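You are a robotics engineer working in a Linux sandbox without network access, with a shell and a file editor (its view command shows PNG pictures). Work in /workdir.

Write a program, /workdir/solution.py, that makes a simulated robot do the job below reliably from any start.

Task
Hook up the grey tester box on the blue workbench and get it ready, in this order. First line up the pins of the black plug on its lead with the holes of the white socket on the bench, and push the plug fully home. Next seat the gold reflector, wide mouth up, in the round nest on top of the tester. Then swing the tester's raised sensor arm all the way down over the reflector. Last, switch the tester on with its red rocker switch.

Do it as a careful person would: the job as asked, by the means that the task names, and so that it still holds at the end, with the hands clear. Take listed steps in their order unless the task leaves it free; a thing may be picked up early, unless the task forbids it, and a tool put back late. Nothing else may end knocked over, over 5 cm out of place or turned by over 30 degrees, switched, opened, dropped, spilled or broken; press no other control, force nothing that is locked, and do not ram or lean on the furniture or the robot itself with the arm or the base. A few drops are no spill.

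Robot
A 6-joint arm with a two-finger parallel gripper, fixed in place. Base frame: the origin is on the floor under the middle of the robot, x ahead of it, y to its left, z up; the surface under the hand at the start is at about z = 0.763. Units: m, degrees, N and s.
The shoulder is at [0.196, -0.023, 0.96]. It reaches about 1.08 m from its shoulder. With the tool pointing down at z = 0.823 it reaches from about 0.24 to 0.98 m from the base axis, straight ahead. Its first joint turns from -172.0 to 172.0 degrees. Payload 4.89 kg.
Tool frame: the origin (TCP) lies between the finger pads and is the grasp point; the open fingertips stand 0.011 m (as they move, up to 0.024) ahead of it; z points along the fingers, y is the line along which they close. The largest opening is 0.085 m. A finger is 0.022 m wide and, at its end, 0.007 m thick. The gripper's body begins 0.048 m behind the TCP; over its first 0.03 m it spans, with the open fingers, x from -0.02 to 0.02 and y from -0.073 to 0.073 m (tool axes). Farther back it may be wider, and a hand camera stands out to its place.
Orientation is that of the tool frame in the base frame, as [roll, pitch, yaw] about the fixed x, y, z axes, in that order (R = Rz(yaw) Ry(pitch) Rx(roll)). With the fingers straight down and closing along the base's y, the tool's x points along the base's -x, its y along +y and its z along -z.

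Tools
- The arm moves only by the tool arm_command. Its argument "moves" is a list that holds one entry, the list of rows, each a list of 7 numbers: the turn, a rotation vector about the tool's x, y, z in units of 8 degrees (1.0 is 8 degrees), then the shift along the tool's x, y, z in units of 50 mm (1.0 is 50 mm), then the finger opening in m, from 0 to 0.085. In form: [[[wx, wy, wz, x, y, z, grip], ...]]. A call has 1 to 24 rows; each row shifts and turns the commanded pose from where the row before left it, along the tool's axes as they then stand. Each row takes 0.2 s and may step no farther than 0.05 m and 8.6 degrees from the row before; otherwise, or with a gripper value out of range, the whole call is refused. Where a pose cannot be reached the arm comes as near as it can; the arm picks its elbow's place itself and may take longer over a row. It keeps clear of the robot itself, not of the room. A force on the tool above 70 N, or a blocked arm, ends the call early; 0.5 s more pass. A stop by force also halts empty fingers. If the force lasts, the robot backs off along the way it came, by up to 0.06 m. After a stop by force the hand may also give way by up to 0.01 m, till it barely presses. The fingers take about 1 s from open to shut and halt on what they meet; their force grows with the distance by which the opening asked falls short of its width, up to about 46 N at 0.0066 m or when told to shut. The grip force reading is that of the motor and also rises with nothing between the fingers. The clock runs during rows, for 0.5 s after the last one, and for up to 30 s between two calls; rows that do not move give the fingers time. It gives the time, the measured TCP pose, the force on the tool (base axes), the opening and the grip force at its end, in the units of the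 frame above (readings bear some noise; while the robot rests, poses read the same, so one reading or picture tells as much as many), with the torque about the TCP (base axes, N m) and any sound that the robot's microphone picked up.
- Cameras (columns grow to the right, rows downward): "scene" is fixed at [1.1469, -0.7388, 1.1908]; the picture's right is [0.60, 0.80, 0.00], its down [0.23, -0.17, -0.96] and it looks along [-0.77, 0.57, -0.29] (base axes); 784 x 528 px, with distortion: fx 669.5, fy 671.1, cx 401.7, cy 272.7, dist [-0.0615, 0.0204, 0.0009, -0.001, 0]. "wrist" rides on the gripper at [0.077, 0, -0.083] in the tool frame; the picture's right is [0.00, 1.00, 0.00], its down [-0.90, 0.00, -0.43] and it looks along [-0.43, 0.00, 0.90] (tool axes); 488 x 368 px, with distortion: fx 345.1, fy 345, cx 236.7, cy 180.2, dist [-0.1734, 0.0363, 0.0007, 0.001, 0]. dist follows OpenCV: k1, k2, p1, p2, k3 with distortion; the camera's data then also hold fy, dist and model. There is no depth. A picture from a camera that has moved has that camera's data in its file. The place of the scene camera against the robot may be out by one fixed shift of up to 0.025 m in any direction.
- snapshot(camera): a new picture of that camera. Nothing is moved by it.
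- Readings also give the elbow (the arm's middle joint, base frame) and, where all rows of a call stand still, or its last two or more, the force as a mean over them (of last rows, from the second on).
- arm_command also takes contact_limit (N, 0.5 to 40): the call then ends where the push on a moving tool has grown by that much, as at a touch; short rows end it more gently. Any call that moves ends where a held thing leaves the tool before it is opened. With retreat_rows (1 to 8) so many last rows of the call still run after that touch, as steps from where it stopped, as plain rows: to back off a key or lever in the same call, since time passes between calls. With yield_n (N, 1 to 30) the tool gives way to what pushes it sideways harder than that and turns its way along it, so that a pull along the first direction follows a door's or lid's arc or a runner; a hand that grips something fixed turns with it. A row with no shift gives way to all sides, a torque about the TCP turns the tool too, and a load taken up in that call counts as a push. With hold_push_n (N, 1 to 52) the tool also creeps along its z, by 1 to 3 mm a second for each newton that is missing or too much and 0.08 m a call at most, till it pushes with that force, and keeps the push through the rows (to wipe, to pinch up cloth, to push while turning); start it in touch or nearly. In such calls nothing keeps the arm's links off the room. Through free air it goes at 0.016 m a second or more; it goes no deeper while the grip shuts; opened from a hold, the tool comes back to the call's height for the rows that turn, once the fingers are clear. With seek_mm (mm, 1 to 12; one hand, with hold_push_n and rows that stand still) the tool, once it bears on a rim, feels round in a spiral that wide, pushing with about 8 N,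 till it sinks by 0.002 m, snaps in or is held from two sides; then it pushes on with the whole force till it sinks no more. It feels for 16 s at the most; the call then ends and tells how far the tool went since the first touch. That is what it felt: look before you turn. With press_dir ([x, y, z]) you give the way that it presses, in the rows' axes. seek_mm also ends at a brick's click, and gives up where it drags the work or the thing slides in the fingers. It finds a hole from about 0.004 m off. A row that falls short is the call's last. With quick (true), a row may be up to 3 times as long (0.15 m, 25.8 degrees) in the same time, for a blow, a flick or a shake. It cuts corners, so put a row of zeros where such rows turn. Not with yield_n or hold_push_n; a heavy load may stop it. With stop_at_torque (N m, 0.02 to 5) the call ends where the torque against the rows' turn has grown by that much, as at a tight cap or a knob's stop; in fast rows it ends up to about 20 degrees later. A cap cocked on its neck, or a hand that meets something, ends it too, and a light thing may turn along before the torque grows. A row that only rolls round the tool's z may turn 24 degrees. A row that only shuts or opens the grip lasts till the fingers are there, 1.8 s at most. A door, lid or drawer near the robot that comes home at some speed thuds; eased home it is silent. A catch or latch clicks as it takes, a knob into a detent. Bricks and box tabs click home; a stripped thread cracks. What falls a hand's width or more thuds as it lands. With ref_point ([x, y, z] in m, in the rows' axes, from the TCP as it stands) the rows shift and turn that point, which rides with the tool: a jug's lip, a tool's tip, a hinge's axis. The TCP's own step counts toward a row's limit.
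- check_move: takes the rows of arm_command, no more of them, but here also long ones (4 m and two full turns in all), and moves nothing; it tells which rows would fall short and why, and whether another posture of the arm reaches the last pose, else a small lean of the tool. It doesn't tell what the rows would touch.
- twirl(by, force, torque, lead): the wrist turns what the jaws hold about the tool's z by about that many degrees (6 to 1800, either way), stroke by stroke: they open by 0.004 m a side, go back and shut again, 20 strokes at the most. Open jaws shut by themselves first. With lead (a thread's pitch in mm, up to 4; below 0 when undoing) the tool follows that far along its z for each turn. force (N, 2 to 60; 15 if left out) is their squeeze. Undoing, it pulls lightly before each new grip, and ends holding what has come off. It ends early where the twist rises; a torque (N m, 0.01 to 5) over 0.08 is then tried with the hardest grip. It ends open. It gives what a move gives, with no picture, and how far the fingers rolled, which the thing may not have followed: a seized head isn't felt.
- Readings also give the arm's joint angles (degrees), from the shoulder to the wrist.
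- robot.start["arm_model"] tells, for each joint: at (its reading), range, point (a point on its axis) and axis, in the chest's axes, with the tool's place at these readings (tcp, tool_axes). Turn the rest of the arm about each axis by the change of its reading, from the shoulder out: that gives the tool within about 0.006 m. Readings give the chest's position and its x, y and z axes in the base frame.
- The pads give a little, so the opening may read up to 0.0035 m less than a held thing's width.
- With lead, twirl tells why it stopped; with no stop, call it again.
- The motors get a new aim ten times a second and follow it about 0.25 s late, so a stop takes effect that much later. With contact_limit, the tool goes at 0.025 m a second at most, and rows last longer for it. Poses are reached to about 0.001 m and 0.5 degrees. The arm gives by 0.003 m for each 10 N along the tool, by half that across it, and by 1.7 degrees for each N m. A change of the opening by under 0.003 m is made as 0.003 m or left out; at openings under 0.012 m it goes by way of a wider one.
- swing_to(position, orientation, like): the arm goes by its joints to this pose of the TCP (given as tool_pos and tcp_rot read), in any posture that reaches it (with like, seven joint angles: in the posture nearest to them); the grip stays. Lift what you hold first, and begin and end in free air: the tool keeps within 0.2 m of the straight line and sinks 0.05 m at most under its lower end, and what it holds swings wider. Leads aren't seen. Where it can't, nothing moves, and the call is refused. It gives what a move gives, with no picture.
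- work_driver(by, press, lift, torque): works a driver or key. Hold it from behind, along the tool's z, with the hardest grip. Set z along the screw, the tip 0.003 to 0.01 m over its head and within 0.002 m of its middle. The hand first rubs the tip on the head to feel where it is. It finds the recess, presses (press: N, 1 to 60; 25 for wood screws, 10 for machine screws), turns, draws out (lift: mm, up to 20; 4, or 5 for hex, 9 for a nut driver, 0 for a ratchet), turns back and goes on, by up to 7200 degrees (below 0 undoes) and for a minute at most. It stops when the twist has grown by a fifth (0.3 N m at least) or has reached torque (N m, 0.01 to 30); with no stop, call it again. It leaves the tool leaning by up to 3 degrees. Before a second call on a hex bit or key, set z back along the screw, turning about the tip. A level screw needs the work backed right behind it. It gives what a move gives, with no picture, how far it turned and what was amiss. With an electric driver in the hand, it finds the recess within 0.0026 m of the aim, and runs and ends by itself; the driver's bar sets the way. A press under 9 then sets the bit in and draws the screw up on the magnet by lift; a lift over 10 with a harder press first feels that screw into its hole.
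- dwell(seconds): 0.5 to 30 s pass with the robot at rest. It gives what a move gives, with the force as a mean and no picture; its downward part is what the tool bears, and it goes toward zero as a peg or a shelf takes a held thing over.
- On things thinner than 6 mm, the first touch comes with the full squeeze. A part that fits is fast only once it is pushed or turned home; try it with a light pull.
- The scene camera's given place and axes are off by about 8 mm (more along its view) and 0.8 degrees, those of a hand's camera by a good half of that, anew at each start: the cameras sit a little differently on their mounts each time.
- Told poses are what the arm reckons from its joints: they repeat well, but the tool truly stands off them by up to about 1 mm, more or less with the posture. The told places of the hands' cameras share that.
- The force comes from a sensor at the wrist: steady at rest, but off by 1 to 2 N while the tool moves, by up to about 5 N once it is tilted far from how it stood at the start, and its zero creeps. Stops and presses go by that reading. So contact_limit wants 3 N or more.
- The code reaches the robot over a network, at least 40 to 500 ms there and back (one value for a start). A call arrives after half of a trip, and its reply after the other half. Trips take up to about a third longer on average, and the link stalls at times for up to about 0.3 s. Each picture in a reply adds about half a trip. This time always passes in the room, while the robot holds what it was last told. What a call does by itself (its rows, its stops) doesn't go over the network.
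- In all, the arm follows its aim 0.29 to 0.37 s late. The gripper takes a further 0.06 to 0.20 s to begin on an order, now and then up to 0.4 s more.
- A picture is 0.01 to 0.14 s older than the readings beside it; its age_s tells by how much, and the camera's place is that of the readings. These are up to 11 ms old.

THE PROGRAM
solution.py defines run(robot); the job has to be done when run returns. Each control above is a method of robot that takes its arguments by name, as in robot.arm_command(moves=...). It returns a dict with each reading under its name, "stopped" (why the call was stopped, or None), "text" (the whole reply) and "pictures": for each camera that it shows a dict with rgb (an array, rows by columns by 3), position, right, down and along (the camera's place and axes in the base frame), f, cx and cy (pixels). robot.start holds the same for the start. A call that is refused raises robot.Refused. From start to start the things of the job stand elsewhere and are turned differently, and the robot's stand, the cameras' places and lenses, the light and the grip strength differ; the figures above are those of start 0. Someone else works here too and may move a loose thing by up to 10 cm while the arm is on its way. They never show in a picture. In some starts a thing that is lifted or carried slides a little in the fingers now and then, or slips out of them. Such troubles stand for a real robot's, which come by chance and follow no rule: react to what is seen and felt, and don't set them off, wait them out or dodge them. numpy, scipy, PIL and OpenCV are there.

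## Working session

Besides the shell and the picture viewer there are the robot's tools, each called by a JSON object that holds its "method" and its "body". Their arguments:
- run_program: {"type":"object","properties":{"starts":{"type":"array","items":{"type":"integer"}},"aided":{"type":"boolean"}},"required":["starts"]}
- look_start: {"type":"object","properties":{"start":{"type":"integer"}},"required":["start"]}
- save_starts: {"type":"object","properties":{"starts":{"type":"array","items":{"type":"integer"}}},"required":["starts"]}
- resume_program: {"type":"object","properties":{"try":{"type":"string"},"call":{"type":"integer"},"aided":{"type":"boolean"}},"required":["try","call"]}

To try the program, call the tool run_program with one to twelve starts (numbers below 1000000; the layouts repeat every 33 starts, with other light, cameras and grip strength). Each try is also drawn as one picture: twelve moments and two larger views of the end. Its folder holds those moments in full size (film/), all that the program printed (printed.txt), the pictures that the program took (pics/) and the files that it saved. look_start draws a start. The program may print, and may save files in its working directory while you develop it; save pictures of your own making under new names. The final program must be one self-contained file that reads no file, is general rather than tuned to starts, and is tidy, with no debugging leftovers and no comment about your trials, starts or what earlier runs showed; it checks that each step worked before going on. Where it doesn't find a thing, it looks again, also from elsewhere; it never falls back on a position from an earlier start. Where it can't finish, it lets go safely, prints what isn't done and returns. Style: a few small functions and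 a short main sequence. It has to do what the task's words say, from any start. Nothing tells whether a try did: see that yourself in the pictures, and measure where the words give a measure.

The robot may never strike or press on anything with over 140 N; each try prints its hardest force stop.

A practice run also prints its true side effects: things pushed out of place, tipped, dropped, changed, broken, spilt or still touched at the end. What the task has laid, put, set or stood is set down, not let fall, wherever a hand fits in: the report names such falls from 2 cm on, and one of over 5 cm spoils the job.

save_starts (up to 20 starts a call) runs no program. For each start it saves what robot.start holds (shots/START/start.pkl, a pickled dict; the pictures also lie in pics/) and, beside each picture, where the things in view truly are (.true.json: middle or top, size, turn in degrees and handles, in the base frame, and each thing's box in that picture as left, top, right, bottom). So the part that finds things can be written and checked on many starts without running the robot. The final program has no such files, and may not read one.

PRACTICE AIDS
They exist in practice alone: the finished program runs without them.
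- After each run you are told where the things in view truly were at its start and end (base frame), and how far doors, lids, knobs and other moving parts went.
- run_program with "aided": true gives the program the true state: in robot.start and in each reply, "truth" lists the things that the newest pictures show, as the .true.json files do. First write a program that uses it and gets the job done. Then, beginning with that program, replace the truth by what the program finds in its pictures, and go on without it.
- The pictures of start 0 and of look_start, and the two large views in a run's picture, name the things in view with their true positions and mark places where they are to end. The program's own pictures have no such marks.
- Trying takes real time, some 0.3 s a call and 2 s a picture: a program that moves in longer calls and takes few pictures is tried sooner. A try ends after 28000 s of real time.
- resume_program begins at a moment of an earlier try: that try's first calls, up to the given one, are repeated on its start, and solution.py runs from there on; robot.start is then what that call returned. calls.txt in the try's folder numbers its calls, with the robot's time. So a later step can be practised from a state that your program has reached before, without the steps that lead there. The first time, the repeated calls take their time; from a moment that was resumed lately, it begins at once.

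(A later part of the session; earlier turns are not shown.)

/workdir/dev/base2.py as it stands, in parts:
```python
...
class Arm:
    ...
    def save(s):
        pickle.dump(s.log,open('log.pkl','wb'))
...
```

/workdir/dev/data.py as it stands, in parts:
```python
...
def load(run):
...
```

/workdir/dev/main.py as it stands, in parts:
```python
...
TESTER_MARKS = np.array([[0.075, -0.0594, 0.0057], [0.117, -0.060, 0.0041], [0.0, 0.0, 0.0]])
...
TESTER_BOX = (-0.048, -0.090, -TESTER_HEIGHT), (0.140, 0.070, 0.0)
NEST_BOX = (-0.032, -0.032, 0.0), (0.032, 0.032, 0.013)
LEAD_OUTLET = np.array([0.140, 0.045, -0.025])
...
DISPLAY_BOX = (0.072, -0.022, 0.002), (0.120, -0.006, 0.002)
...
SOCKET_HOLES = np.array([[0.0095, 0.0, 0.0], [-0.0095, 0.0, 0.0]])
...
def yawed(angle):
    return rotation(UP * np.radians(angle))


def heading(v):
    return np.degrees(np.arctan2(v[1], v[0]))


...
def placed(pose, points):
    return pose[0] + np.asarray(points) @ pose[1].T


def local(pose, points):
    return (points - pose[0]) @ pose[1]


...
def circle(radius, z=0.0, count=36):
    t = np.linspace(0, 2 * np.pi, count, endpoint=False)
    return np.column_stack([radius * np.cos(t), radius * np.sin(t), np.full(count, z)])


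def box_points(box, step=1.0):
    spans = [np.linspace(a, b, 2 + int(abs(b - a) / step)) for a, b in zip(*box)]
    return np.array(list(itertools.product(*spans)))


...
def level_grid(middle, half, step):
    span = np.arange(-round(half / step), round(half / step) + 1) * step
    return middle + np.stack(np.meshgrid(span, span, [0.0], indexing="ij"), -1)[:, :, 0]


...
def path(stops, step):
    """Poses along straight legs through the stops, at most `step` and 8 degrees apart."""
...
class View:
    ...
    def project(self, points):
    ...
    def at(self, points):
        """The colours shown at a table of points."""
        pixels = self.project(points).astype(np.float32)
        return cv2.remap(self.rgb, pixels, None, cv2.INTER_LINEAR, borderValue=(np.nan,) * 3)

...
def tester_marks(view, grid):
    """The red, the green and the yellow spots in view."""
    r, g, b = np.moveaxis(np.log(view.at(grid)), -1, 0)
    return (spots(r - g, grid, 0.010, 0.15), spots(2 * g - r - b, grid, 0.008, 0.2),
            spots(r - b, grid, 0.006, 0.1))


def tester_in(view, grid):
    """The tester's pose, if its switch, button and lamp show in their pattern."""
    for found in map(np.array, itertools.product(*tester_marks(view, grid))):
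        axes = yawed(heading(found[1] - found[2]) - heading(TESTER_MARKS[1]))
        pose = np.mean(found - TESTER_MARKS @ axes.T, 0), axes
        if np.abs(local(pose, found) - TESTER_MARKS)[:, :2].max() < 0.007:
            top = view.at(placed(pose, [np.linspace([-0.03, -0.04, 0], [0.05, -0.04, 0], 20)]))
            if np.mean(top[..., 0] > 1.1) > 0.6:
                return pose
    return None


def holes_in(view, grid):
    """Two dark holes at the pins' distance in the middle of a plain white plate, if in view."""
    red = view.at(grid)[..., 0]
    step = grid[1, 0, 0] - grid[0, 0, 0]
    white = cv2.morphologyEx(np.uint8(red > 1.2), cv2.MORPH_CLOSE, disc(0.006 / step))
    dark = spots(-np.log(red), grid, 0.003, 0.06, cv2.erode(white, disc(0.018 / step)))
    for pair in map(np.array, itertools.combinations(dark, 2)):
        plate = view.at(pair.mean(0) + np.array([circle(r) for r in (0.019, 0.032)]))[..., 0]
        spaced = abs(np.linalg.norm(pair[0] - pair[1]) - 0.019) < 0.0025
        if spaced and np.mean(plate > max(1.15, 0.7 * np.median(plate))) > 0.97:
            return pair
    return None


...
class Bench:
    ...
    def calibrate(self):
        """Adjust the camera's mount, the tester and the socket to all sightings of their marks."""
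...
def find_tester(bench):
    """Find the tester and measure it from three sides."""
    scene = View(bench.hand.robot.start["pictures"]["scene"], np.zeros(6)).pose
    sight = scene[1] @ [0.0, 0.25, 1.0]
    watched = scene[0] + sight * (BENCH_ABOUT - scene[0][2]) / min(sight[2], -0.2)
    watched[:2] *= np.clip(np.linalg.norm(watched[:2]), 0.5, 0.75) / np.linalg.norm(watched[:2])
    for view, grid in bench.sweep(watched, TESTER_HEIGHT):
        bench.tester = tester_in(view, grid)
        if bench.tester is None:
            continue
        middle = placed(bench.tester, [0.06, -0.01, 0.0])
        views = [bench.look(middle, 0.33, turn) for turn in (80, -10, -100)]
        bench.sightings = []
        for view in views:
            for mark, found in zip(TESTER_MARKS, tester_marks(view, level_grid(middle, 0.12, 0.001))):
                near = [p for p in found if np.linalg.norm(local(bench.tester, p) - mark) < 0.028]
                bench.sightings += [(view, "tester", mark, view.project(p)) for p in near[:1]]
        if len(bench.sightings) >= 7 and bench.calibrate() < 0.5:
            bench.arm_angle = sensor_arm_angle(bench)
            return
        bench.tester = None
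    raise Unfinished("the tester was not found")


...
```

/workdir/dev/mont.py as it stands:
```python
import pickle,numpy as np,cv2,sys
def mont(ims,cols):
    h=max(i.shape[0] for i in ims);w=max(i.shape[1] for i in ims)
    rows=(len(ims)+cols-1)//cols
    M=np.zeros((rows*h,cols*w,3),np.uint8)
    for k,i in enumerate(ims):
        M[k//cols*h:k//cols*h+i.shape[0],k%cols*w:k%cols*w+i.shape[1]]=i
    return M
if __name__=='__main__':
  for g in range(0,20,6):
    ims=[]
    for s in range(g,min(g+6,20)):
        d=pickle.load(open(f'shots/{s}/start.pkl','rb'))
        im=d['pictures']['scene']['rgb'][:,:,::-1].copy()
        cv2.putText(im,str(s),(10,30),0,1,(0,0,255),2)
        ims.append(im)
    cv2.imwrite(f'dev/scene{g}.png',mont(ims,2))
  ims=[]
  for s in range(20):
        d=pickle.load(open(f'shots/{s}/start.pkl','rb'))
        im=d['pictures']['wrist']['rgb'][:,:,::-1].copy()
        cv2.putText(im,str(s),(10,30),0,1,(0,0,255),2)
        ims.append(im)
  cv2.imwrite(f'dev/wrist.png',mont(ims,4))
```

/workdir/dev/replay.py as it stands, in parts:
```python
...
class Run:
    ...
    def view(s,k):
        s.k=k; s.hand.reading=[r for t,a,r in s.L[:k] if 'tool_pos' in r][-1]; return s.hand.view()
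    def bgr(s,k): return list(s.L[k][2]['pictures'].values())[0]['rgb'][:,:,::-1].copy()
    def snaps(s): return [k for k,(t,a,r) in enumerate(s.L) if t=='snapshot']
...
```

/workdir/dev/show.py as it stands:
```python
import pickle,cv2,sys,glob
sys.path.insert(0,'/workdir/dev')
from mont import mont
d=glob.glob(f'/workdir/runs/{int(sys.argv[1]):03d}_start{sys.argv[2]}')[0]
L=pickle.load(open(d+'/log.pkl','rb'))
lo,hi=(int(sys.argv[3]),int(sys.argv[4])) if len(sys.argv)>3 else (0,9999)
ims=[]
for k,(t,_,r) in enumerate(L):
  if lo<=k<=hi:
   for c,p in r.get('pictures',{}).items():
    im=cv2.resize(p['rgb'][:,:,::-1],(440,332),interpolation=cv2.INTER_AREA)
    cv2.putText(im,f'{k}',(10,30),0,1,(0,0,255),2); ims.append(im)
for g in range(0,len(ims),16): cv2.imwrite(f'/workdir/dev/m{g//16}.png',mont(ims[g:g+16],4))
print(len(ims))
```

{"method": "run_program", "body": {"starts": [66,67,68,69,71,72,73,75]}}

```text
start 66: the program ran to its end; ended at 337 s after 174 calls; force stops 0; side effects: none; picture: runs/021_start66/film.png
truly, at the start (base frame, m): tester plug middle [0.703, -0.182, 0.787], turned 171.0 degrees; socket middle [0.806, -0.121, 0.794], turned 47.0 degrees; gold reflector middle [0.204, -0.296, 0.786], turned -47.0 degrees; tester nest top [0.545, -0.487, 0.808], turned 47.0 degrees; sensor arm middle [0.504, -0.353, 0.915], turned to 120.0 degrees (shut 0.0, open 120.0); power switch middle [0.64, -0.473, 0.813], turned to -12.0 degrees (shut -12.0, open 12.0)
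truly, at the end (base frame, m): tester plug middle [0.806, -0.121, 0.81], turned 47.0 degrees; socket middle [0.806, -0.121, 0.794], turned 47.0 degrees; gold reflector middle [0.546, -0.486, 0.831], turned 62.0 degrees; tester nest top [0.545, -0.487, 0.808], turned 47.0 degrees; sensor arm middle [0.548, -0.465, 0.915], turned to -0.0 degrees (shut 0.0, open 120.0); power switch middle [0.641, -0.474, 0.813], turned to 12.0 degrees (shut -12.0, open 12.0); test button middle [0.669, -0.443, 0.812], slid to -0.0 (shut 0.0, open 0.003); ink pad middle [0.742, -0.548, 0.771], turned 47.0 degrees; tester lead middle [0.686, -0.23, 0.784]; count button middle [0.854, -0.424, 0.802], slid to -0.0 (shut 0.0, open 0.003); frosted lens middle [0.438, -0.601, 0.768], turned 47.0 degrees; reset button middle [0.878, -0.398, 0.802], slid to -0.0 (shut 0.0, open 0.003); rubber stamp middle [0.861, -0.523, 0.802], turned 47.0 degrees; black lens tray middle [0.406, -0.569, 0.772], turned 44.0 degrees; frosted lens middle [0.376, -0.538, 0.768], turned 47.0 degrees; reflector middle [0.291, -0.642, 0.79], turned -141.0 degrees
truly, parts that move: sensor arm turns from 0 (shut) to 120 (open) degrees: 120 at the start, -0 to 120 on the way, -0 at the end; power switch turns from -12 (shut) to 12 (open) degrees: -12 at the start, -12 to 12 on the way, 12 at the end; test button slides from 0 (shut) to 3 (open) mm: -0 at the start, -0 to -0 on the way, -0 at the end; count button slides from 0 (shut) to 3 (open) mm: -0 at the start, -0 to -0 on the way, -0 at the end; reset button slides from 0 (shut) to 3 (open) mm: -0 at the start, -0 to -0 on the way, -0 at the end; bench scale tare button slides from 0 (shut) to 2 (open) mm: -0 at the start, -0 to -0 on the way, -0 at the end

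start 67: the program ran to its end; ended at 403 s after 204 calls; force stops 0; side effects: none; picture: runs/021_start67/film.png
truly, at the start (base frame, m): tester plug middle [0.768, -0.309, 0.793], turned -75.0 degrees; socket middle [0.843, -0.186, 0.799], turned 44.0 degrees; gold reflector middle [0.214, -0.462, 0.792], turned -117.0 degrees; tester nest top [0.563, -0.537, 0.813], turned 44.0 degrees; sensor arm middle [0.529, -0.402, 0.921], turned to 120.0 degrees (shut 0.0, open 120.0); power switch middle [0.658, -0.528, 0.819], turned to -12.0 degrees (shut -12.0, open 12.0); frosted lens middle [0.392, -0.58, 0.773], turned 44.0 degrees; black lens tray middle [0.42, -0.612, 0.777], turned 41.0 degrees; reflector middle [0.302, -0.679, 0.796], turned -144.0 degrees; frosted lens middle [0.45, -0.646, 0.773], turned 44.0 degrees
truly, at the end (base frame, m): tester plug middle [0.843, -0.186, 0.816], turned 44.0 degrees; socket middle [0.843, -0.186, 0.799], turned 44.0 degrees; gold reflector middle [0.561, -0.536, 0.837], turned 7.0 degrees; tester nest top [0.563, -0.537, 0.813], turned 44.0 degrees; sensor arm middle [0.567, -0.516, 0.921], turned to -0.0 degrees (shut 0.0, open 120.0); power switch middle [0.659, -0.529, 0.819], turned to 12.0 degrees (shut -12.0, open 12.0); test button middle [0.689, -0.5, 0.817], slid to -0.0 (shut 0.0, open 0.003); ink pad middle [0.756, -0.609, 0.776], turned 44.0 degrees; tester lead middle [0.709, -0.28, 0.795]; count button middle [0.874, -0.491, 0.807], slid to -0.0 (shut 0.0, open 0.003); frosted lens middle [0.45, -0.646, 0.773], turned 44.0 degrees; reset button middle [0.9, -0.466, 0.807], slid to -0.0 (shut 0.0, open 0.003); rubber stamp middle [0.877, -0.59, 0.807], turned 44.0 degrees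; black lens tray middle [0.42, -0.612, 0.777], turned 41.0 degrees; frosted lens middle [0.392, -0.58, 0.773], turned 44.0 degrees; bagged clear lens middle [0.549, -0.826, 0.783], turned 129.0 degrees
truly, parts that move: sensor arm turns from 0 (shut) to 120 (open) degrees: 120 at the start, -0 to 120 on the way, -0 at the end; power switch turns from -12 (shut) to 12 (open) degrees: -12 at the start, -12 to 12 on the way, 12 at the end; test button slides from 0 (shut) to 3 (open) mm: -0 at the start, -0 to -0 on the way, -0 at the end; count button slides from 0 (shut) to 3 (open) mm: -0 at the start, -0 to -0 on the way, -0 at the end; reset button slides from 0 (shut) to 3 (open) mm: -0 at the start, -0 to -0 on the way, -0 at the end; bench scale tare button slides from 0 (shut) to 2 (open) mm: -0 at the start, -0 to -0 on the way, -0 at the end

start 68: the program ran to its end; ended at 336 s after 171 calls; force stops 0; side effects: none; picture: runs/021_start68/film.png
truly, at the start (base frame, m): tester plug middle [0.636, -0.318, 0.774], turned 174.0 degrees; socket middle [0.848, -0.247, 0.781], turned 41.0 degrees; gold reflector middle [0.462, -0.287, 0.774], turned 85.0 degrees; tester nest top [0.552, -0.585, 0.795], turned 41.0 degrees; sensor arm middle [0.525, -0.448, 0.903], turned to 120.0 degrees (shut 0.0, open 120.0); power switch middle [0.648, -0.58, 0.801], turned to -12.0 degrees (shut -12.0, open 12.0)
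truly, at the end (base frame, m): tester plug middle [0.848, -0.247, 0.798], turned 41.0 degrees; socket middle [0.848, -0.247, 0.781], turned 41.0 degrees; gold reflector middle [0.552, -0.586, 0.819], turned 146.0 degrees; tester nest top [0.552, -0.585, 0.795], turned 41.0 degrees; sensor arm middle [0.558, -0.564, 0.903], turned to -0.0 degrees (shut 0.0, open 120.0); power switch middle [0.649, -0.581, 0.801], turned to 12.0 degrees (shut -12.0, open 12.0); test button middle [0.68, -0.553, 0.799], slid to -0.0 (shut 0.0, open 0.003); ink pad middle [0.742, -0.665, 0.758], turned 41.0 degrees; tester lead middle [0.717, -0.341, 0.772]; count button middle [0.866, -0.553, 0.789], slid to -0.0 (shut 0.0, open 0.003); frosted lens middle [0.434, -0.688, 0.755], turned 41.0 degrees; reset button middle [0.893, -0.53, 0.789], slid to -0.0 (shut 0.0, open 0.003); rubber stamp middle [0.863, -0.652, 0.789], turned 41.0 degrees; black lens tray middle [0.406, -0.653, 0.759], turned 38.0 degrees; frosted lens middle [0.379, -0.619, 0.755], turned 41.0 degrees; bagged clear lens middle [0.525, -0.873, 0.765], turned 126.0 degrees
truly, parts that move: sensor arm turns from 0 (shut) to 120 (open) degrees: 120 at the start, -0 to 120 on the way, -0 at the end; power switch turns from -12 (shut) to 12 (open) degrees: -12 at the start, -12 to 12 on the way, 12 at the end; test button slides from 0 (shut) to 3 (open) mm: -0 at the start, -0 to -0 on the way, -0 at the end; count button slides from 0 (shut) to 3 (open) mm: -0 at the start, -0 to -0 on the way, -0 at the end; reset button slides from 0 (shut) to 3 (open) mm: -0 at the start, -0 to -0 on the way, -0 at the end; bench scale tare button slides from 0 (shut) to 2 (open) mm: -0 at the start, -0 to -0 on the way, -0 at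 the end

start 69: the program ran to its end; ended at 323 s after 175 calls; force stops 0; side effects: none; picture: runs/021_start69/film.png
truly, at the start (base frame, m): tester plug middle [0.688, -0.133, 0.788], turned 128.0 degrees; socket middle [0.862, -0.056, 0.794], turned 49.0 degrees; gold reflector middle [0.316, -0.39, 0.787], turned 100.0 degrees; tester nest top [0.615, -0.431, 0.808], turned 49.0 degrees; sensor arm middle [0.569, -0.299, 0.916], turned to 120.0 degrees (shut 0.0, open 120.0); power switch middle [0.709, -0.413, 0.814], turned to -12.0 degrees (shut -12.0, open 12.0); reflector middle [0.368, -0.596, 0.791], turned -139.0 degrees; reflector middle [0.31, -0.667, 0.791], turned -115.0 degrees; reflector middle [0.256, -0.734, 0.791], turned 112.0 degrees; reflector middle [0.432, -0.656, 0.791], turned -175.0 degrees; grey work tray middle [0.347, -0.695, 0.778], turned 51.0 degrees; reflector middle [0.381, -0.72, 0.791], turned 78.0 degrees; frosted lens middle [0.449, -0.489, 0.769], turned 49.0 degrees; black lens tray middle [0.48, -0.519, 0.772], turned 46.0 degrees; reflector middle [0.322, -0.791, 0.791], turned -127.0 degrees; frosted lens middle [0.512, -0.55, 0.769], turned 49.0 degrees
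truly, at the end (base frame, m): tester plug middle [0.862, -0.056, 0.811], turned 49.0 degrees; socket middle [0.862, -0.056, 0.794], turned 49.0 degrees; gold reflector middle [0.615, -0.432, 0.832], turned 11.0 degrees; sensor arm middle [0.618, -0.41, 0.916], turned to -0.0 degrees (shut 0.0, open 120.0); power switch middle [0.71, -0.414, 0.814], turned to 12.0 degrees (shut -12.0, open 12.0); test button middle [0.737, -0.382, 0.813], slid to -0.0 (shut 0.0, open 0.003); ink pad middle [0.814, -0.485, 0.772], turned 49.0 degrees; tester lead middle [0.745, -0.166, 0.783]; count button middle [0.921, -0.357, 0.803], slid to -0.0 (shut 0.0, open 0.003); frosted lens middle [0.514, -0.55, 0.769], turned 49.0 degrees; reset button middle [0.945, -0.329, 0.803], slid to -0.0 (shut 0.0, open 0.003); rubber stamp middle [0.932, -0.455, 0.802], turned 49.0 degrees; black lens tray middle [0.48, -0.519, 0.772], turned 46.0 degrees; frosted lens middle [0.449, -0.489, 0.769], turned 48.0 degrees; bagged clear lens middle [0.628, -0.72, 0.778], turned 134.0 degrees; lens bag middle [0.611, -0.72, 0.774]
truly, parts that move: sensor arm turns from 0 (shut) to 120 (open) degrees: 120 at the start, -0 to 120 on the way, -0 at the end; power switch turns from -12 (shut) to 12 (open) degrees: -12 at the start, -12 to 12 on the way, 12 at the end; test button slides from 0 (shut) to 3 (open) mm: -0 at the start, -0 to -0 on the way, -0 at the end; count button slides from 0 (shut) to 3 (open) mm: -0 at the start, -0 to -0 on the way, -0 at the end; reset button slides from 0 (shut) to 3 (open) mm: -0 at the start, -0 to -0 on the way, -0 at the end; bench scale tare button slides from 0 (shut) to 2 (open) mm: -0 at the start, -0 to -0 on the way, -0 at the end

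start 71: the program ran to its end; ended at 345 s after 172 calls; force stops 0; side effects: none; picture: runs/021_start71/film.png
truly, at the start (base frame, m): tester plug middle [0.713, -0.179, 0.775], turned 58.0 degrees; socket middle [0.812, -0.193, 0.782], turned 44.0 degrees; gold reflector middle [0.333, -0.296, 0.774], turned 144.0 degrees; tester nest top [0.531, -0.543, 0.796], turned 44.0 degrees; sensor arm middle [0.497, -0.408, 0.903], turned to 120.0 degrees (shut 0.0, open 120.0); power switch middle [0.626, -0.535, 0.801], turned to -12.0 degrees (shut -12.0, open 12.0); test button middle [0.657, -0.506, 0.8], slid to -0.0 (shut 0.0, open 0.003); tester lead middle [0.62, -0.291, 0.763]; frosted lens middle [0.359, -0.585, 0.756], turned 44.0 degrees; black lens tray middle [0.387, -0.617, 0.759], turned 41.0 degrees; frosted lens middle [0.417, -0.651, 0.756], turned 44.0 degrees
truly, at the end (base frame, m): tester plug middle [0.812, -0.193, 0.798], turned 44.0 degrees; socket middle [0.812, -0.193, 0.782], turned 44.0 degrees; gold reflector middle [0.531, -0.544, 0.819], turned 34.0 degrees; tester nest top [0.531, -0.543, 0.796], turned 44.0 degrees; sensor arm middle [0.535, -0.522, 0.903], turned to -0.0 degrees (shut 0.0, open 120.0); power switch middle [0.627, -0.536, 0.801], turned to 12.0 degrees (shut -12.0, open 12.0); test button middle [0.657, -0.506, 0.8], slid to -0.0 (shut 0.0, open 0.003); ink pad middle [0.724, -0.615, 0.759], turned 44.0 degrees; tester lead middle [0.68, -0.289, 0.774]; count button middle [0.842, -0.498, 0.79], slid to -0.0 (shut 0.0, open 0.003); frosted lens middle [0.417, -0.651, 0.756], turned 44.0 degrees; reset button middle [0.869, -0.473, 0.79], slid to -0.0 (shut 0.0, open 0.003);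 rubber stamp middle [0.844, -0.597, 0.789], turned 44.0 degrees; black lens tray middle [0.387, -0.617, 0.759], turned 41.0 degrees; frosted lens middle [0.359, -0.585, 0.756], turned 44.0 degrees; lens bag middle [0.499, -0.831, 0.761]
truly, parts that move: sensor arm turns from 0 (shut) to 120 (open) degrees: 120 at the start, -0 to 120 on the way, -0 at the end; power switch turns from -12 (shut) to 12 (open) degrees: -12 at the start, -12 to 12 on the way, 12 at the end; test button slides from 0 (shut) to 3 (open) mm: -0 at the start, -0 to -0 on the way, -0 at the end; count button slides from 0 (shut) to 3 (open) mm: -0 at the start, -0 to -0 on the way, -0 at the end; reset button slides from 0 (shut) to 3 (open) mm: -0 at the start, -0 to -0 on the way, -0 at the end; bench scale tare button slides from 0 (shut) to 2 (open) mm: -0 at the start, -0 to -0 on the way, -0 at the end

start 72: the program ran to its end; ended at 300 s after 168 calls; force stops 0; side effects: none; picture: runs/021_start72/film.png
truly, at the start (base frame, m): tester plug middle [0.795, -0.242, 0.782], turned -141.0 degrees; socket middle [0.903, -0.011, 0.789], turned 52.0 degrees; gold reflector middle [0.394, -0.267, 0.781], turned 82.0 degrees; tester nest top [0.675, -0.398, 0.803], turned 52.0 degrees; sensor arm middle [0.623, -0.268, 0.91], turned to 120.0 degrees (shut 0.0, open 120.0); power switch middle [0.768, -0.376, 0.808], turned to -12.0 degrees (shut -12.0, open 12.0); tester lead middle [0.801, -0.177, 0.771]
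truly, at the end (base frame, m): tester plug middle [0.903, -0.011, 0.805], turned 52.0 degrees; socket middle [0.903, -0.011, 0.789], turned 52.0 degrees; gold reflector middle [0.676, -0.399, 0.826], turned -174.0 degrees; tester nest top [0.675, -0.398, 0.803], turned 52.0 degrees; sensor arm middle [0.677, -0.376, 0.91], turned to -0.0 degrees (shut 0.0, open 120.0); power switch middle [0.769, -0.376, 0.808], turned to 12.0 degrees (shut -12.0, open 12.0); test button middle [0.795, -0.343, 0.807], slid to -0.0 (shut 0.0, open 0.003); ink pad middle [0.877, -0.442, 0.766], turned 52.0 degrees; tester lead middle [0.786, -0.121, 0.783]; count button middle [0.977, -0.308, 0.797], slid to -0.0 (shut 0.0, open 0.003); frosted lens middle [0.578, -0.522, 0.763], turned 52.0 degrees; reset button middle [0.999, -0.28, 0.797], slid to -0.0 (shut 0.0, open 0.003); rubber stamp middle [0.993, -0.406, 0.797], turned 52.0 degrees; black lens tray middle [0.544, -0.493, 0.767], turned 49.0 degrees; frosted lens middle [0.511, -0.464, 0.763], turned 52.0 degrees; reflector middle [0.436, -0.574, 0.785], turned -136.0 degrees
truly, parts that move: sensor arm turns from 0 (shut) to 120 (open) degrees: 120 at the start, -0 to 120 on the way, -0 at the end; power switch turns from -12 (shut) to 12 (open) degrees: -12 at the start, -12 to 12 on the way, 12 at the end; test button slides from 0 (shut) to 3 (open) mm: -0 at the start, -0 to -0 on the way, -0 at the end; count button slides from 0 (shut) to 3 (open) mm: -0 at the start, -0 to -0 on the way, -0 at the end; reset button slides from 0 (shut) to 3 (open) mm: -0 at the start, -0 to -0 on the way, -0 at the end; bench scale tare button slides from 0 (shut) to 2 (open) mm: -0 at the start, -0 to -0 on the way, -0 at the end

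start 73: the program ran to its end; ended at 178 s after 80 calls; force stops 0; side effects: none; picture: runs/021_start73/film.png
truly, at the start (base frame, m): tester plug middle [0.599, -0.269, 0.783], turned -82.0 degrees; socket middle [0.835, -0.132, 0.791], turned 46.0 degrees; gold reflector middle [0.187, -0.355, 0.783], turned -5.0 degrees; tester nest top [0.571, -0.496, 0.805], turned 46.0 degrees; sensor arm middle [0.531, -0.362, 0.913], turned to 120.0 degrees (shut 0.0, open 120.0); power switch middle [0.666, -0.483, 0.81], turned to -12.0 degrees (shut -12.0, open 12.0)
truly, at the end (base frame, m): tester plug middle [0.599, -0.269, 0.783], turned -82.0 degrees; socket middle [0.835, -0.132, 0.791], turned 46.0 degrees; gold reflector middle [0.187, -0.355, 0.783], turned -5.0 degrees; tester nest top [0.571, -0.496, 0.805], turned 46.0 degrees; sensor arm middle [0.531, -0.362, 0.913], turned to 120.0 degrees (shut 0.0, open 120.0); power switch middle [0.666, -0.483, 0.81], turned to -12.0 degrees (shut -12.0, open 12.0)
truly, parts that move: sensor arm turns from 0 (shut) to 120 (open) degrees: 120 at the start, 120 to 120 on the way, 120 at the end; power switch turns from -12 (shut) to 12 (open) degrees: -12 at the start, -12 to -12 on the way, -12 at the end; test button slides from 0 (shut) to 3 (open) mm: -0 at the start, -0 to -0 on the way, -0 at the end; count button slides from 0 (shut) to 3 (open) mm: -0 at the start, -0 to -0 on the way, -0 at the end; reset button slides from 0 (shut) to 3 (open) mm: -0 at the start, -0 to -0 on the way, -0 at the end; bench scale tare button slides from 0 (shut) to 2 (open) mm: -0 at the start, -0 to -0 on the way, -0 at the end; right flap of the packing carton turns from -90 (shut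) to 120 (open) degrees: 104.9 at the start, 104.9 to 104.9 on the way, 104.9 at the end; back flap of the packing carton turns from -90 (shut) to 120 (open) degrees: 83.4 at the start, 83.4 to 83.4 on the way, 83.4 at the end

start 75: the program ran to its end; ended at 322 s after 168 calls; force stops 0; side effects: none; picture: runs/021_start75/film.png
truly, at the start (base frame, m): tester plug middle [0.767, -0.189, 0.78], turned 47.0 degrees; socket middle [0.818, -0.124, 0.787], turned 48.0 degrees; gold reflector middle [0.176, -0.421, 0.779], turned 37.0 degrees; tester nest top [0.567, -0.496, 0.801], turned 48.0 degrees; sensor arm middle [0.522, -0.363, 0.908], turned to 120.0 degrees (shut 0.0, open 120.0); power switch middle [0.661, -0.479, 0.806], turned to -12.0 degrees (shut -12.0, open 12.0); tester lead middle [0.655, -0.253, 0.768]; test button middle [0.689, -0.449, 0.805], slid to -0.0 (shut 0.0, open 0.003)
truly, at the end (base frame, m): tester plug middle [0.818, -0.124, 0.803], turned 48.0 degrees; socket middle [0.818, -0.124, 0.787], turned 48.0 degrees; gold reflector middle [0.567, -0.494, 0.824], turned 147.0 degrees; tester nest top [0.567, -0.496, 0.801], turned 48.0 degrees; sensor arm middle [0.569, -0.474, 0.908], turned to -0.0 degrees (shut 0.0, open 120.0); power switch middle [0.662, -0.48, 0.806], turned to 12.0 degrees (shut -12.0, open 12.0); test button middle [0.689, -0.449, 0.805], slid to -0.0 (shut 0.0, open 0.003); ink pad middle [0.765, -0.552, 0.764], turned 48.0 degrees; tester lead middle [0.696, -0.231, 0.779]; count button middle [0.874, -0.425, 0.795], slid to -0.0 (shut 0.0, open 0.003); reset button middle [0.898, -0.399, 0.795], slid to -0.0 (shut 0.0, open 0.003); frosted lens middle [0.459, -0.613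, 0.761], turned 48.0 degrees; rubber stamp middle [0.883, -0.524, 0.795], turned 48.0 degrees; black lens tray middle [0.426, -0.581, 0.765], turned 45.0 degrees; frosted lens middle [0.396, -0.551, 0.761], turned 48.0 degrees; reflector middle [0.38, -0.718, 0.783], turned -176.0 degrees
truly, parts that move: sensor arm turns from 0 (shut) to 120 (open) degrees: 120 at the start, -0 to 120 on the way, -0 at the end; power switch turns from -12 (shut) to 12 (open) degrees: -12 at the start, -12 to 12 on the way, 12 at the end; test button slides from 0 (shut) to 3 (open) mm: -0 at the start, -0 to -0 on the way, -0 at the end; count button slides from 0 (shut) to 3 (open) mm: -0 at the start, -0 to -0 on the way, -0 at the end; reset button slides from 0 (shut) to 3 (open) mm: -0 at the start, -0 to -0 on the way, -0 at the end; bench scale tare button slides from 0 (shut) to 2 (open) mm: -0 at the start, -0 to -0 on the way, -0 at the end
```

```bash
cd /workdir/dev; cat ../runs/021_start73/dbg.txt | cut -c1-200; python show.py 21 73 0 40
```

```text
  7   #7 rm can: row 1 (row 1: the arm would meet the robot's body; short by 0.008 m and 7.0 degrees)
 16   #16 rm can: row 3 (row 3: the arm would meet the robot's body; short by 0.004 m and 5.0 degrees)
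 78 Stopped: the socket was not found. Not done: find fixtures, plug in, seat reflector, swing sensor arm, switch on
21
```

View /workdir/dev/m0.png

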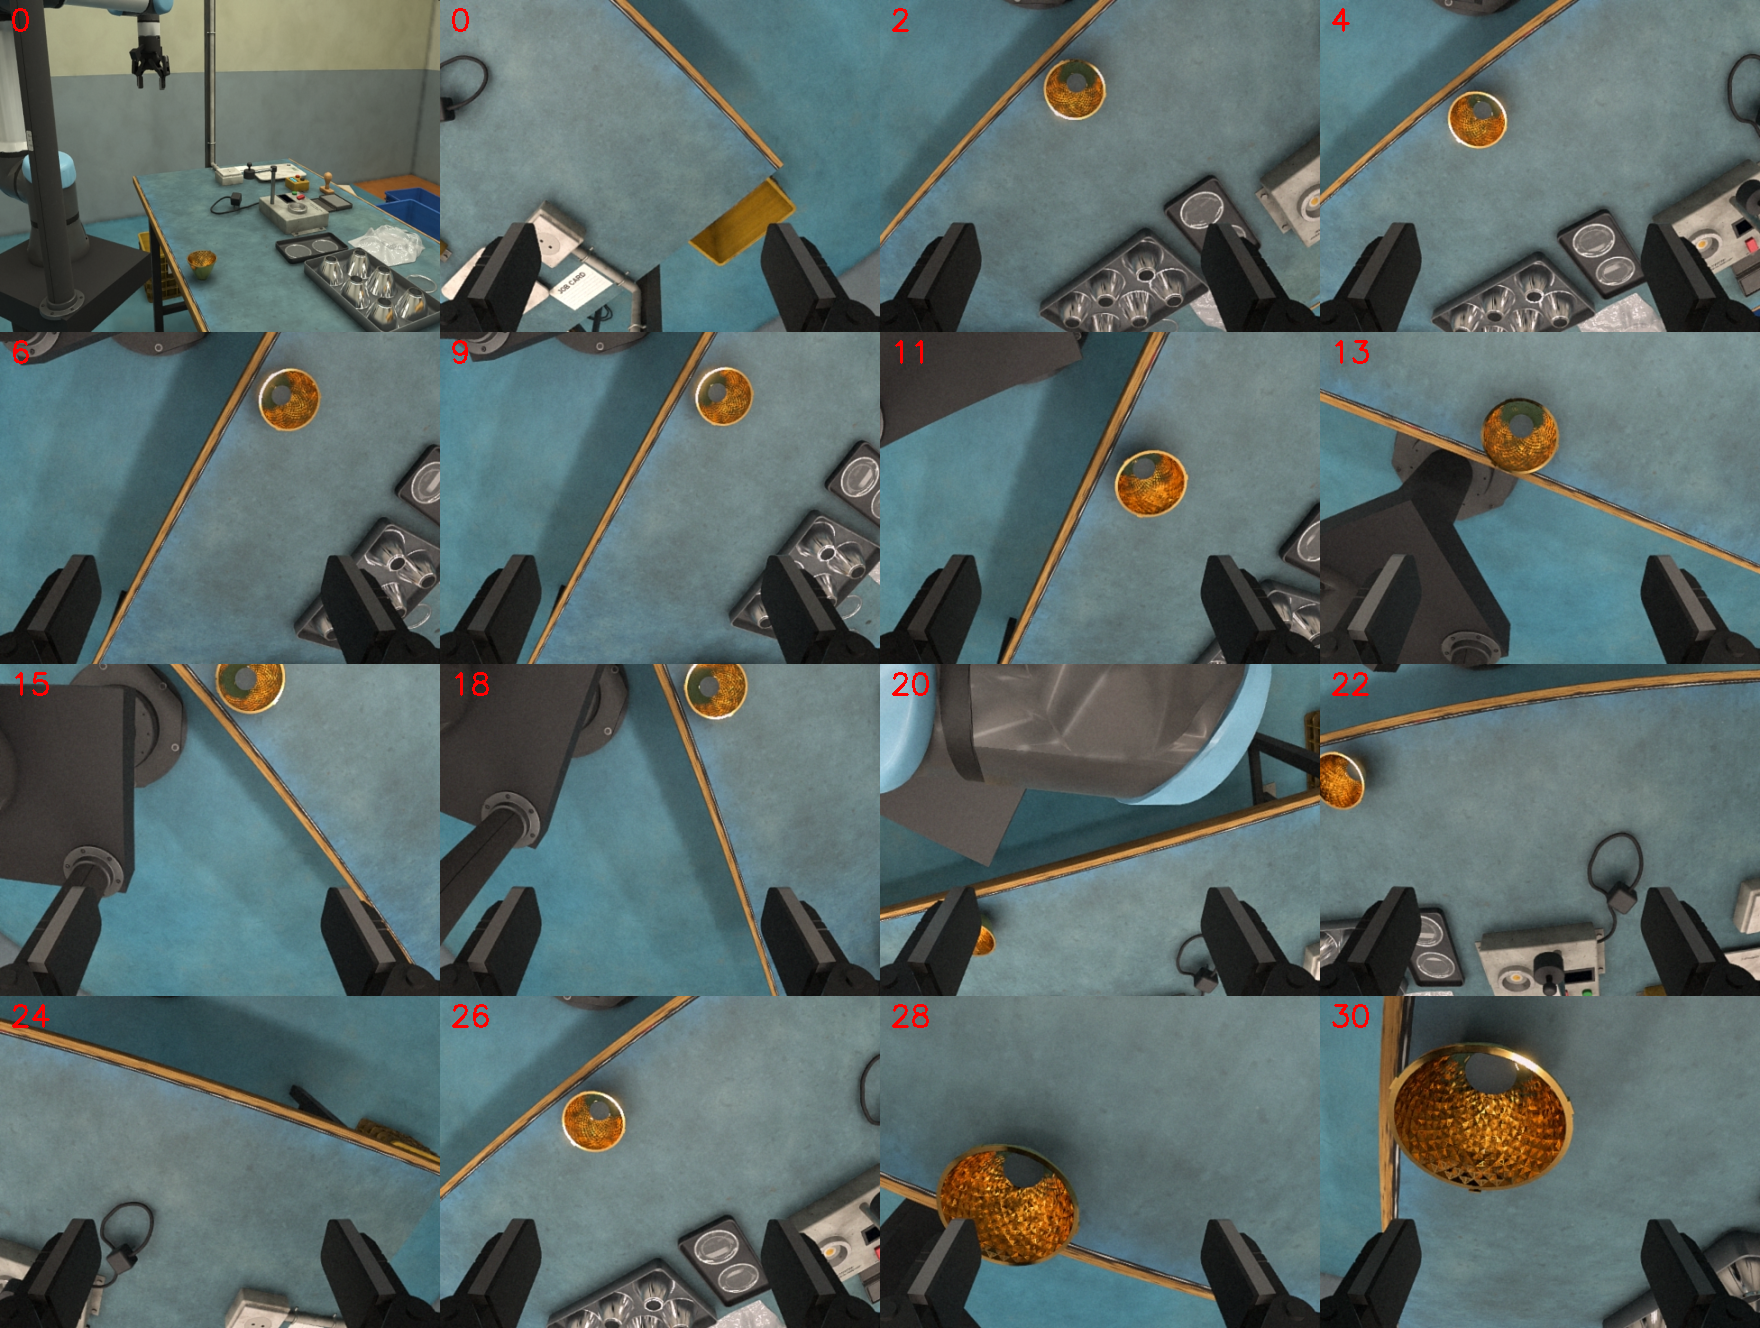

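```bash
cd /workdir/dev; cat > t21.py <<'E'
from replay import *
import os
TOP=box_points(((-0.042,-0.084,0.0),(0.134,0.064,0.0)),0.008); GL=box_points(DISPLAY_BOX,0.004)
def stats(v,pose):
    t=v.at(placed(pose,TOP)[None])[0]; g=v.at(placed(pose,GL)[None])[0]
    s=np.isfinite(t[:,0]); sg=np.isfinite(g[:,0])
    if s.sum()<5: return None
    return s.mean(), np.mean(t[s,0]>1.25), np.median(t[s,0]), sg.mean(), (np.median(g[sg,1]) if sg.any() else np.nan)
R=Run(21,73)
for k in (2,4,6,9,11,13):
    v=R.view(k); 
    p=tester_in(v,level_grid(np.array([0.2,-0.45,0.808]),0.33,0.0015))
    print(k,p and (p[0]*1000,heading(p[1][:,0]),np.array(stats(v,p))*100))
rows=[]
for d in sorted(glob.glob('/workdir/runs/0*_start*')):
    n,s=d.split('/')[-1].split('_start'); n=int(n)
    if n not in (9,11,12,13,15,16,21) or not os.path.exists(d+'/log.pkl'): continue
    R=Run(n,s)
    if R.bench.tester is None: continue
    for k in R.snaps()[:8]:
        v=R.view(k); q=v.project(placed(R.bench.tester,TESTER_MARKS))
        m=v.at(placed(R.bench.tester,TESTER_MARKS)[None])
        if np.isfinite(m).all(): rows.append((n,int(s),k,*stats(v,R.bench.tester)))
rows=np.array(rows); np.set_printoptions(precision=2)
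print(len(rows)); print(np.nanpercentile(rows[:,3:],[0,1,5,50,95,99,100],axis=0))
print(rows[np.argsort(rows[:,4])[:6]]); print(rows[np.argsort(-np.nan_to_num(rows[:,7]))[:6]])
E
python t21.py
```

```text
2 None
4 None
6 (array([  78. , -378.2,  804.7]), np.float64(45.97336341804494), array([ 97.5,  35.5, 110.4, 100. ,  72.6]))
9 (array([  78.1, -379.2,  804.7]), np.float64(46.075249530345026), array([ 98.1,  31.8, 109.3, 100. ,  77.7]))
11 None
13 (array([  88.6, -414.4,  804.7]), np.float64(63.373105243003465), array([100. ,  24.2, 110.8, 100. ,  78.3]))
293
[[0.79 0.58 1.45 0.73 0.09]
 [0.86 0.64 1.48 1.   0.09]
 [0.95 0.69 1.59 1.   0.09]
 [1.   0.83 1.78 1.   0.1 ]
 [1.   0.85 2.02 1.   0.13]
 [1.   0.86 2.12 1.   0.34]
 [1.   0.87 2.13 1.   0.67]]
[[13.   43.    4.    0.91  0.58  1.45  1.    0.1 ]
 [15.   43.    4.    0.94  0.59  1.47  1.    0.1 ]
 [13.   43.    2.    0.95  0.64  1.48  1.    0.1 ]
 [ 9.   12.    2.    0.85  0.64  1.48  1.    0.09]
 [15.   43.    2.    0.95  0.64  1.49  1.    0.1 ]
 [13.   47.    2.    0.86  0.65  1.76  1.    0.1 ]]
[[ 9.   14.    2.    1.    0.85  1.69  1.    0.67]
 [ 9.   16.    6.    0.83  0.74  1.69  0.73  0.62]
 [ 9.   13.   16.    1.    0.84  1.7   1.    0.51]
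 [12.   36.    6.    1.    0.75  1.84  1.    0.32]
 [21.   69.    8.    1.    0.71  1.59  1.    0.31]
 [21.   72.    2.    1.    0.86  1.71  1.    0.3 ]]
```

```bash
cd /workdir/dev; python - <<'E'
s=open('main.py').read()
a=s.index('def tester_in'); b=s.index('def holes_in')
s=s[:a]+'''def shows_tester(view, pose):
    """Whether the view shows a light top with a dark display at this pose."""
    top, glass = (view.at(placed(pose, box_points(box, 0.004))[None])[0] for box in (TESTER_TOP, DISPLAY_BOX))
    return np.mean(top[:, 0] > 1.25) > 0.45 and np.mean(glass[:, 1] < 0.45) > 0.25


def tester_in(view, grid):
    """The tester's pose, if its switch, button and lamp show in their pattern."""
    for found in map(np.array, itertools.product(*tester_marks(view, grid))):
        axes = yawed(heading(found[1] - found[2]) - heading(TESTER_MARKS[1]))
        pose = np.mean(found - TESTER_MARKS @ axes.T, 0), axes
        if np.abs(local(pose, found) - TESTER_MARKS)[:, :2].max() < 0.007 and shows_tester(view, pose):
            return pose
    return None


'''+s[b:]
s=s.replace('''NEST_BOX = (''','''TESTER_TOP = (-0.042, -0.084, 0.0), (0.134, 0.064, 0.0)
NEST_BOX = (''',1)
s=s.replace('''        if len(bench.sightings) >= 7 and bench.calibrate() < 0.5:
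            bench.arm_angle''','''        if (len(bench.sightings) >= 7 and bench.calibrate() < 0.5
                and sum(shows_tester(view, bench.tester) for view in views) > 1):
            bench.arm_angle''')
open('main.py','w').write(s)
E
cat > t22.py <<'E'
from replay import *
import os
from multiprocessing import Pool
def one(a):
    n,s=a; R=Run(n,s); out=[]
    if R.bench.tester is None:
        R.bench.tester=np.array([0.571,-0.496,0.806]),yawed(46); R.bench.socket=np.array([0.835,-0.132,0.803]),yawed(46)
    T=R.bench.tester; S=R.bench.socket
    for k in R.snaps():
        if 'wrist' not in R.L[k][2]['pictures']: continue
        v=R.view(k); eye=v.pose
        if eye[0][2]<T[0][2]+0.25: continue
        R.hand.mount[:]=0
        c=eye[0]+eye[1][:,2]*(0.808-eye[0][2])/eye[1][2,2]
        vis=np.isfinite(v.at(placed(T,TESTER_MARKS)[None])).all()
        p=tester_in(v,level_grid(c,0.33,0.0015))
        h=holes_in(v,level_grid(np.r_[c[:2],S[0][2]],0.33,0.0015))
        out.append((n,int(s),k,vis,-1 if p is None else np.linalg.norm((p[0]-T[0])[:2]),-1 if h is None else np.linalg.norm((h.mean(0)-S[0])[:2])))
    return out
jobs=[]
for d in sorted(glob.glob('/workdir/runs/0*_start*')):
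    n,s=d.split('/')[-1].split('_start'); n=int(n)
    if n in (9,11,12,13,15,16,21) and os.path.exists(d+'/log.pkl'): jobs.append((n,s))
cv2.setNumThreads(1)
with Pool(4) as P: rows=np.array(sum(P.map(one,jobs),[]),float)
np.set_printoptions(precision=3)
vis=rows[:,3]>0; early=rows[:,2]<24
print(len(rows),'visible early',(vis&early).sum(),'found',((rows[:,4]>=0)&vis&early).sum())
print('false tester',rows[rows[:,4]>0.03]); print('false socket',rows[rows[:,5]>0.03])
E
nproc; time timeout 570 python t22.py
```

```text
2
1651 visible early 326 found 294
false tester [[  9.     10.     80.      1.      0.036   0.486]
 [  9.     10.     97.      1.      0.036   0.465]
 [  9.     11.     77.      1.      0.041   0.479]
 [  9.     11.     96.      1.      0.031   0.486]
 [  9.      7.     76.      1.      0.04    0.492]
 [  9.      9.     76.      1.      0.038  -1.   ]
 [ 11.     17.     80.      1.      0.04   -1.   ]
 [ 11.     17.     84.      1.      0.036   0.464]
 [ 11.     18.     76.      1.      0.034  -1.   ]
 [ 12.     35.     80.      1.      0.03    0.468]
 [ 12.     38.    116.      1.      0.03   -1.   ]
 [ 12.     38.    124.      1.      0.037   0.469]
 [ 12.     39.     85.      1.      0.031  -1.   ]
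 [ 12.     42.     76.      1.      0.034   0.409]
 [ 12.     42.    105.      1.      0.033   0.461]
 [ 13.     43.    150.      1.      0.032   0.437]
 [ 13.     43.    171.      1.      0.037  -1.   ]
 [ 13.     44.    118.      1.      0.036   0.432]
 [ 13.     47.    112.      1.      0.033   0.417]
 [ 13.     48.    122.      1.      0.034  -1.   ]
 [ 15.     43.    100.      1.      0.03    0.426]
 [ 15.     46.    103.      1.      0.036  -1.   ]
 [ 15.     48.    131.      1.      0.033   0.438]
 [ 15.     48.    135.      1.      0.034   0.456]
 [ 16.     49.    115.      1.      0.04    0.406]
 [ 16.     70.    125.      1.      0.038   0.425]
 [ 16.     74.    122.      1.      0.037   0.468]
 [ 21.     67.    174.      1.      0.036   0.58 ]
 [ 21.     68.    137.      1.      0.032  -1.   ]
 [ 21.     68.    141.      1.      0.034   0.459]
 [ 21.     69.    141.      1.      0.046   0.408]
 [ 21.     71.    139.      1.      0.032   0.416]
 [ 21.     75.    138.      1.      0.036   0.438]]
false socket [[  9.     10.     10.      1.      0.014   0.465]
 [  9.     10.     56.      0.     -1.      0.648]
 [  9.     10.     76.      1.     -1.      0.459]
 ...
 [ 21.     75.    138.      1.      0.036   0.438]
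 [ 21.     75.    153.      1.     -1.      0.384]
 [ 21.     75.    162.      1.     -1.      0.481]]
real	1m47.034s
user	3m5.218s
sys	0m19.578s
```

```bash
cd /workdir/dev; cat > t23.py <<'E'
from replay import *
import os
from multiprocessing import Pool
def one(a):
    n,s=a; R=Run(n,s); out=[]
    if R.bench.tester is None:
        R.bench.tester=np.array([0.571,-0.496,0.806]),yawed(46); R.bench.socket=np.array([0.835,-0.132,0.803]),yawed(46)
    T=R.bench.tester; S=R.bench.socket
    for k in R.snaps():
        if 'wrist' not in R.L[k][2]['pictures']: continue
        v=R.view(k); eye=v.pose
        if eye[0][2]<T[0][2]+0.25: continue
        c=eye[0]+eye[1][:,2]*(0.808-eye[0][2])/eye[1][2,2]
        h=holes_in(v,level_grid(np.r_[c[:2],S[0][2]],0.33,0.0015))
        if h is not None and np.linalg.norm((h.mean(0)-S[0])[:2])>0.02: out.append((n,int(s),k,*(1000*local(T,h.mean(0))[:2]),*v.project(h.mean(0))))
    return out
jobs=[]
for d in sorted(glob.glob('/workdir/runs/0*_start*')):
    n,s=d.split('/')[-1].split('_start'); n=int(n)
    if n in (9,11,12,13,15,16,21) and os.path.exists(d+'/log.pkl'): jobs.append((n,s))
cv2.setNumThreads(1)
with Pool(2) as P: rows=np.array(sum(P.map(one,jobs),[]),float)
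np.save('false_sock.npy',rows)
import collections
print(len(rows),collections.Counter((int(round(r[3]/40)*40),int(round(r[4]/40)*40)) for r in rows).most_common())
E
time timeout 570 python t23.py
```

```text
497 [((0, 0), 56), ((0, -40), 44), ((-40, 0), 38), ((0, -80), 36), ((0, 40), 31), ((40, 40), 25), ((-200, -80), 16), ((-40, -40), 16), ((-200, -120), 16), ((40, -40), 12), ((120, 320), 12), ((-240, -120), 10), ((80, 320), 10), ((-200, 360), 9), ((-160, -80), 8), ((80, 360), 7), ((-120, -120), 7), ((-40, 360), 6), ((-160, -120), 5), ((40, 360), 5), ((-40, -80), 5), ((80, -40), 5), ((-120, 360), 5), ((-760, 0), 5), ((-240, 320), 5), ((-40, 40), 4), ((-80, 280), 4), ((-120, -80), 3), ((40, 320), 3), ((0, 360), 3), ((560, 40), 3), ((120, 360), 3), ((-680, 0), 3), ((-760, 40), 3), ((80, -80), 3), ((-240, -80), 3), ((40, 0), 3), ((-720, 0), 3), ((-80, 360), 2), ((-240, -160), 2), ((-280, -120), 2), ((-240, -200), 2), ((-200, -160), 2), ((160, 320), 2), ((-120, 280), 2), ((-160, 360), 2), ((0, 320), 2), ((360, -80), 2), ((-800, 80), 2), ((40, -80), 1), ((-80, 400), 1), ((-80, 320), 1), ((-320, 80), 1), ((680, 360), 1), ((640, 400), 1), ((640, 440), 1), ((760, 400), 1), ((-720, -80), 1), ((-320, -120), 1), ((-440, -120), 1), ((560, -80), 1), ((-200, 320), 1), ((-120, 320), 1), ((-120, 400), 1), ((-200, 240), 1), ((-160, 240), 1), ((-40, 320), 1), ((-360, 80), 1), ((-160, -160), 1), ((80, 400), 1), ((-680, -40), 1), ((-880, 40), 1), ((-800, 120), 1), ((-720, -40), 1), ((520, 40), 1), ((-400, 40), 1), ((-760, 80), 1), ((720, 400), 1), ((480, -80), 1), ((-280, -80), 1), ((-280, -160), 1), ((600, 360), 1), ((640, 360), 1), ((480, -120), 1), ((-200, 280), 1), ((-240, 280), 1), ((160, 280), 1), ((40, 280), 1), ((320, 440), 1)]
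real	0m44.735s
user	1m15.993s
sys	0m6.506s
```

```bash
cd /workdir/dev; cat > t24.py <<'E'
from replay import *
import os
F=np.load('false_sock.npy')
def depth(v,pair):
    ring=np.nanmedian(v.at(pair.mean(0)+np.array([circle(0.019)]))[...,0])
    return np.log(ring/np.nanmax([np.nanmean(v.at(p+circle(0.0012,count=6)[None])[...,0]) for p in pair])), ring
far=[];near=[];false=[];ims=[]
rs=np.random.RandomState(0)
for d in sorted(glob.glob('/workdir/runs/0*_start*')):
    n,s=d.split('/')[-1].split('_start'); n=int(n)
    if n not in (9,11,12,13,15,16,21): continue
    R=Run(n,s)
    if R.bench.tester is None: continue
    S=R.bench.socket; kf=int([l for l in open(d+'/dbg.txt') if 'found [' in l][0].split()[0])
    ks=[k for k in R.snaps() if k<=kf]
    for k in ks[-4:]:
        v=R.view(k); (far if k==ks[-4] else near).append((n,int(s),k,*depth(v,placed(S,SOCKET_HOLES))))
    for r in F[(F[:,0]==n)&(F[:,1]==int(s))]:
        v=R.view(int(r[2])); c=placed(R.bench.tester,[r[3]/1000,r[4]/1000,0]); c[2]=S[0][2]
        h=holes_in(v,level_grid(c,0.06,0.0015))
        if h is not None:
            false.append((n,int(s),r[2],*depth(v,h)))
            if rs.rand()<0.06 and len(ims)<24:
                x,y=v.project(h.mean(0)); A=np.array([[2.,0,-(x-55)*2],[0,2,-(y-55)*2]])
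                im=cv2.warpAffine(R.bgr(int(r[2])),A,(220,220))
                for q in v.project(h): cv2.circle(im,tuple(np.int32(A@[*q,1])),8,(0,0,255),1)
                cv2.putText(im,'%.2f %.2f'%false[-1][3:],(5,20),0,.6,(255,0,255),2); ims.append(im)
np.set_printoptions(precision=2)
for nm,a in (('far',far),('near',near),('false',false)):
    a=np.array(a); print(nm,len(a),'\n',np.nanpercentile(a[:,3:],[0,1,5,50,95,99,100],axis=0).T)
cv2.imwrite('m0.png',mont(ims,8))
E
time python t24.py 2>&1 | grep -v Warn
```

```text
far 49 
 [[0.55 0.63 0.74 1.13 1.41 1.52 1.54]
 [1.81 1.83 1.91 2.06 2.29 2.31 2.31]]
near 147 
 [[0.2  0.3  0.35 0.94 1.73 1.8  1.82]
 [1.71 1.72 1.76 1.97 2.24 2.29 2.33]]
false 447 
 [[-0.36 -0.19 -0.06  0.13  0.42  0.53  0.65]
 [ 1.22  1.24  1.28  1.7   2.07  2.36  2.59]]
real	0m9.613s
user	0m9.061s
sys	0m0.604s
```

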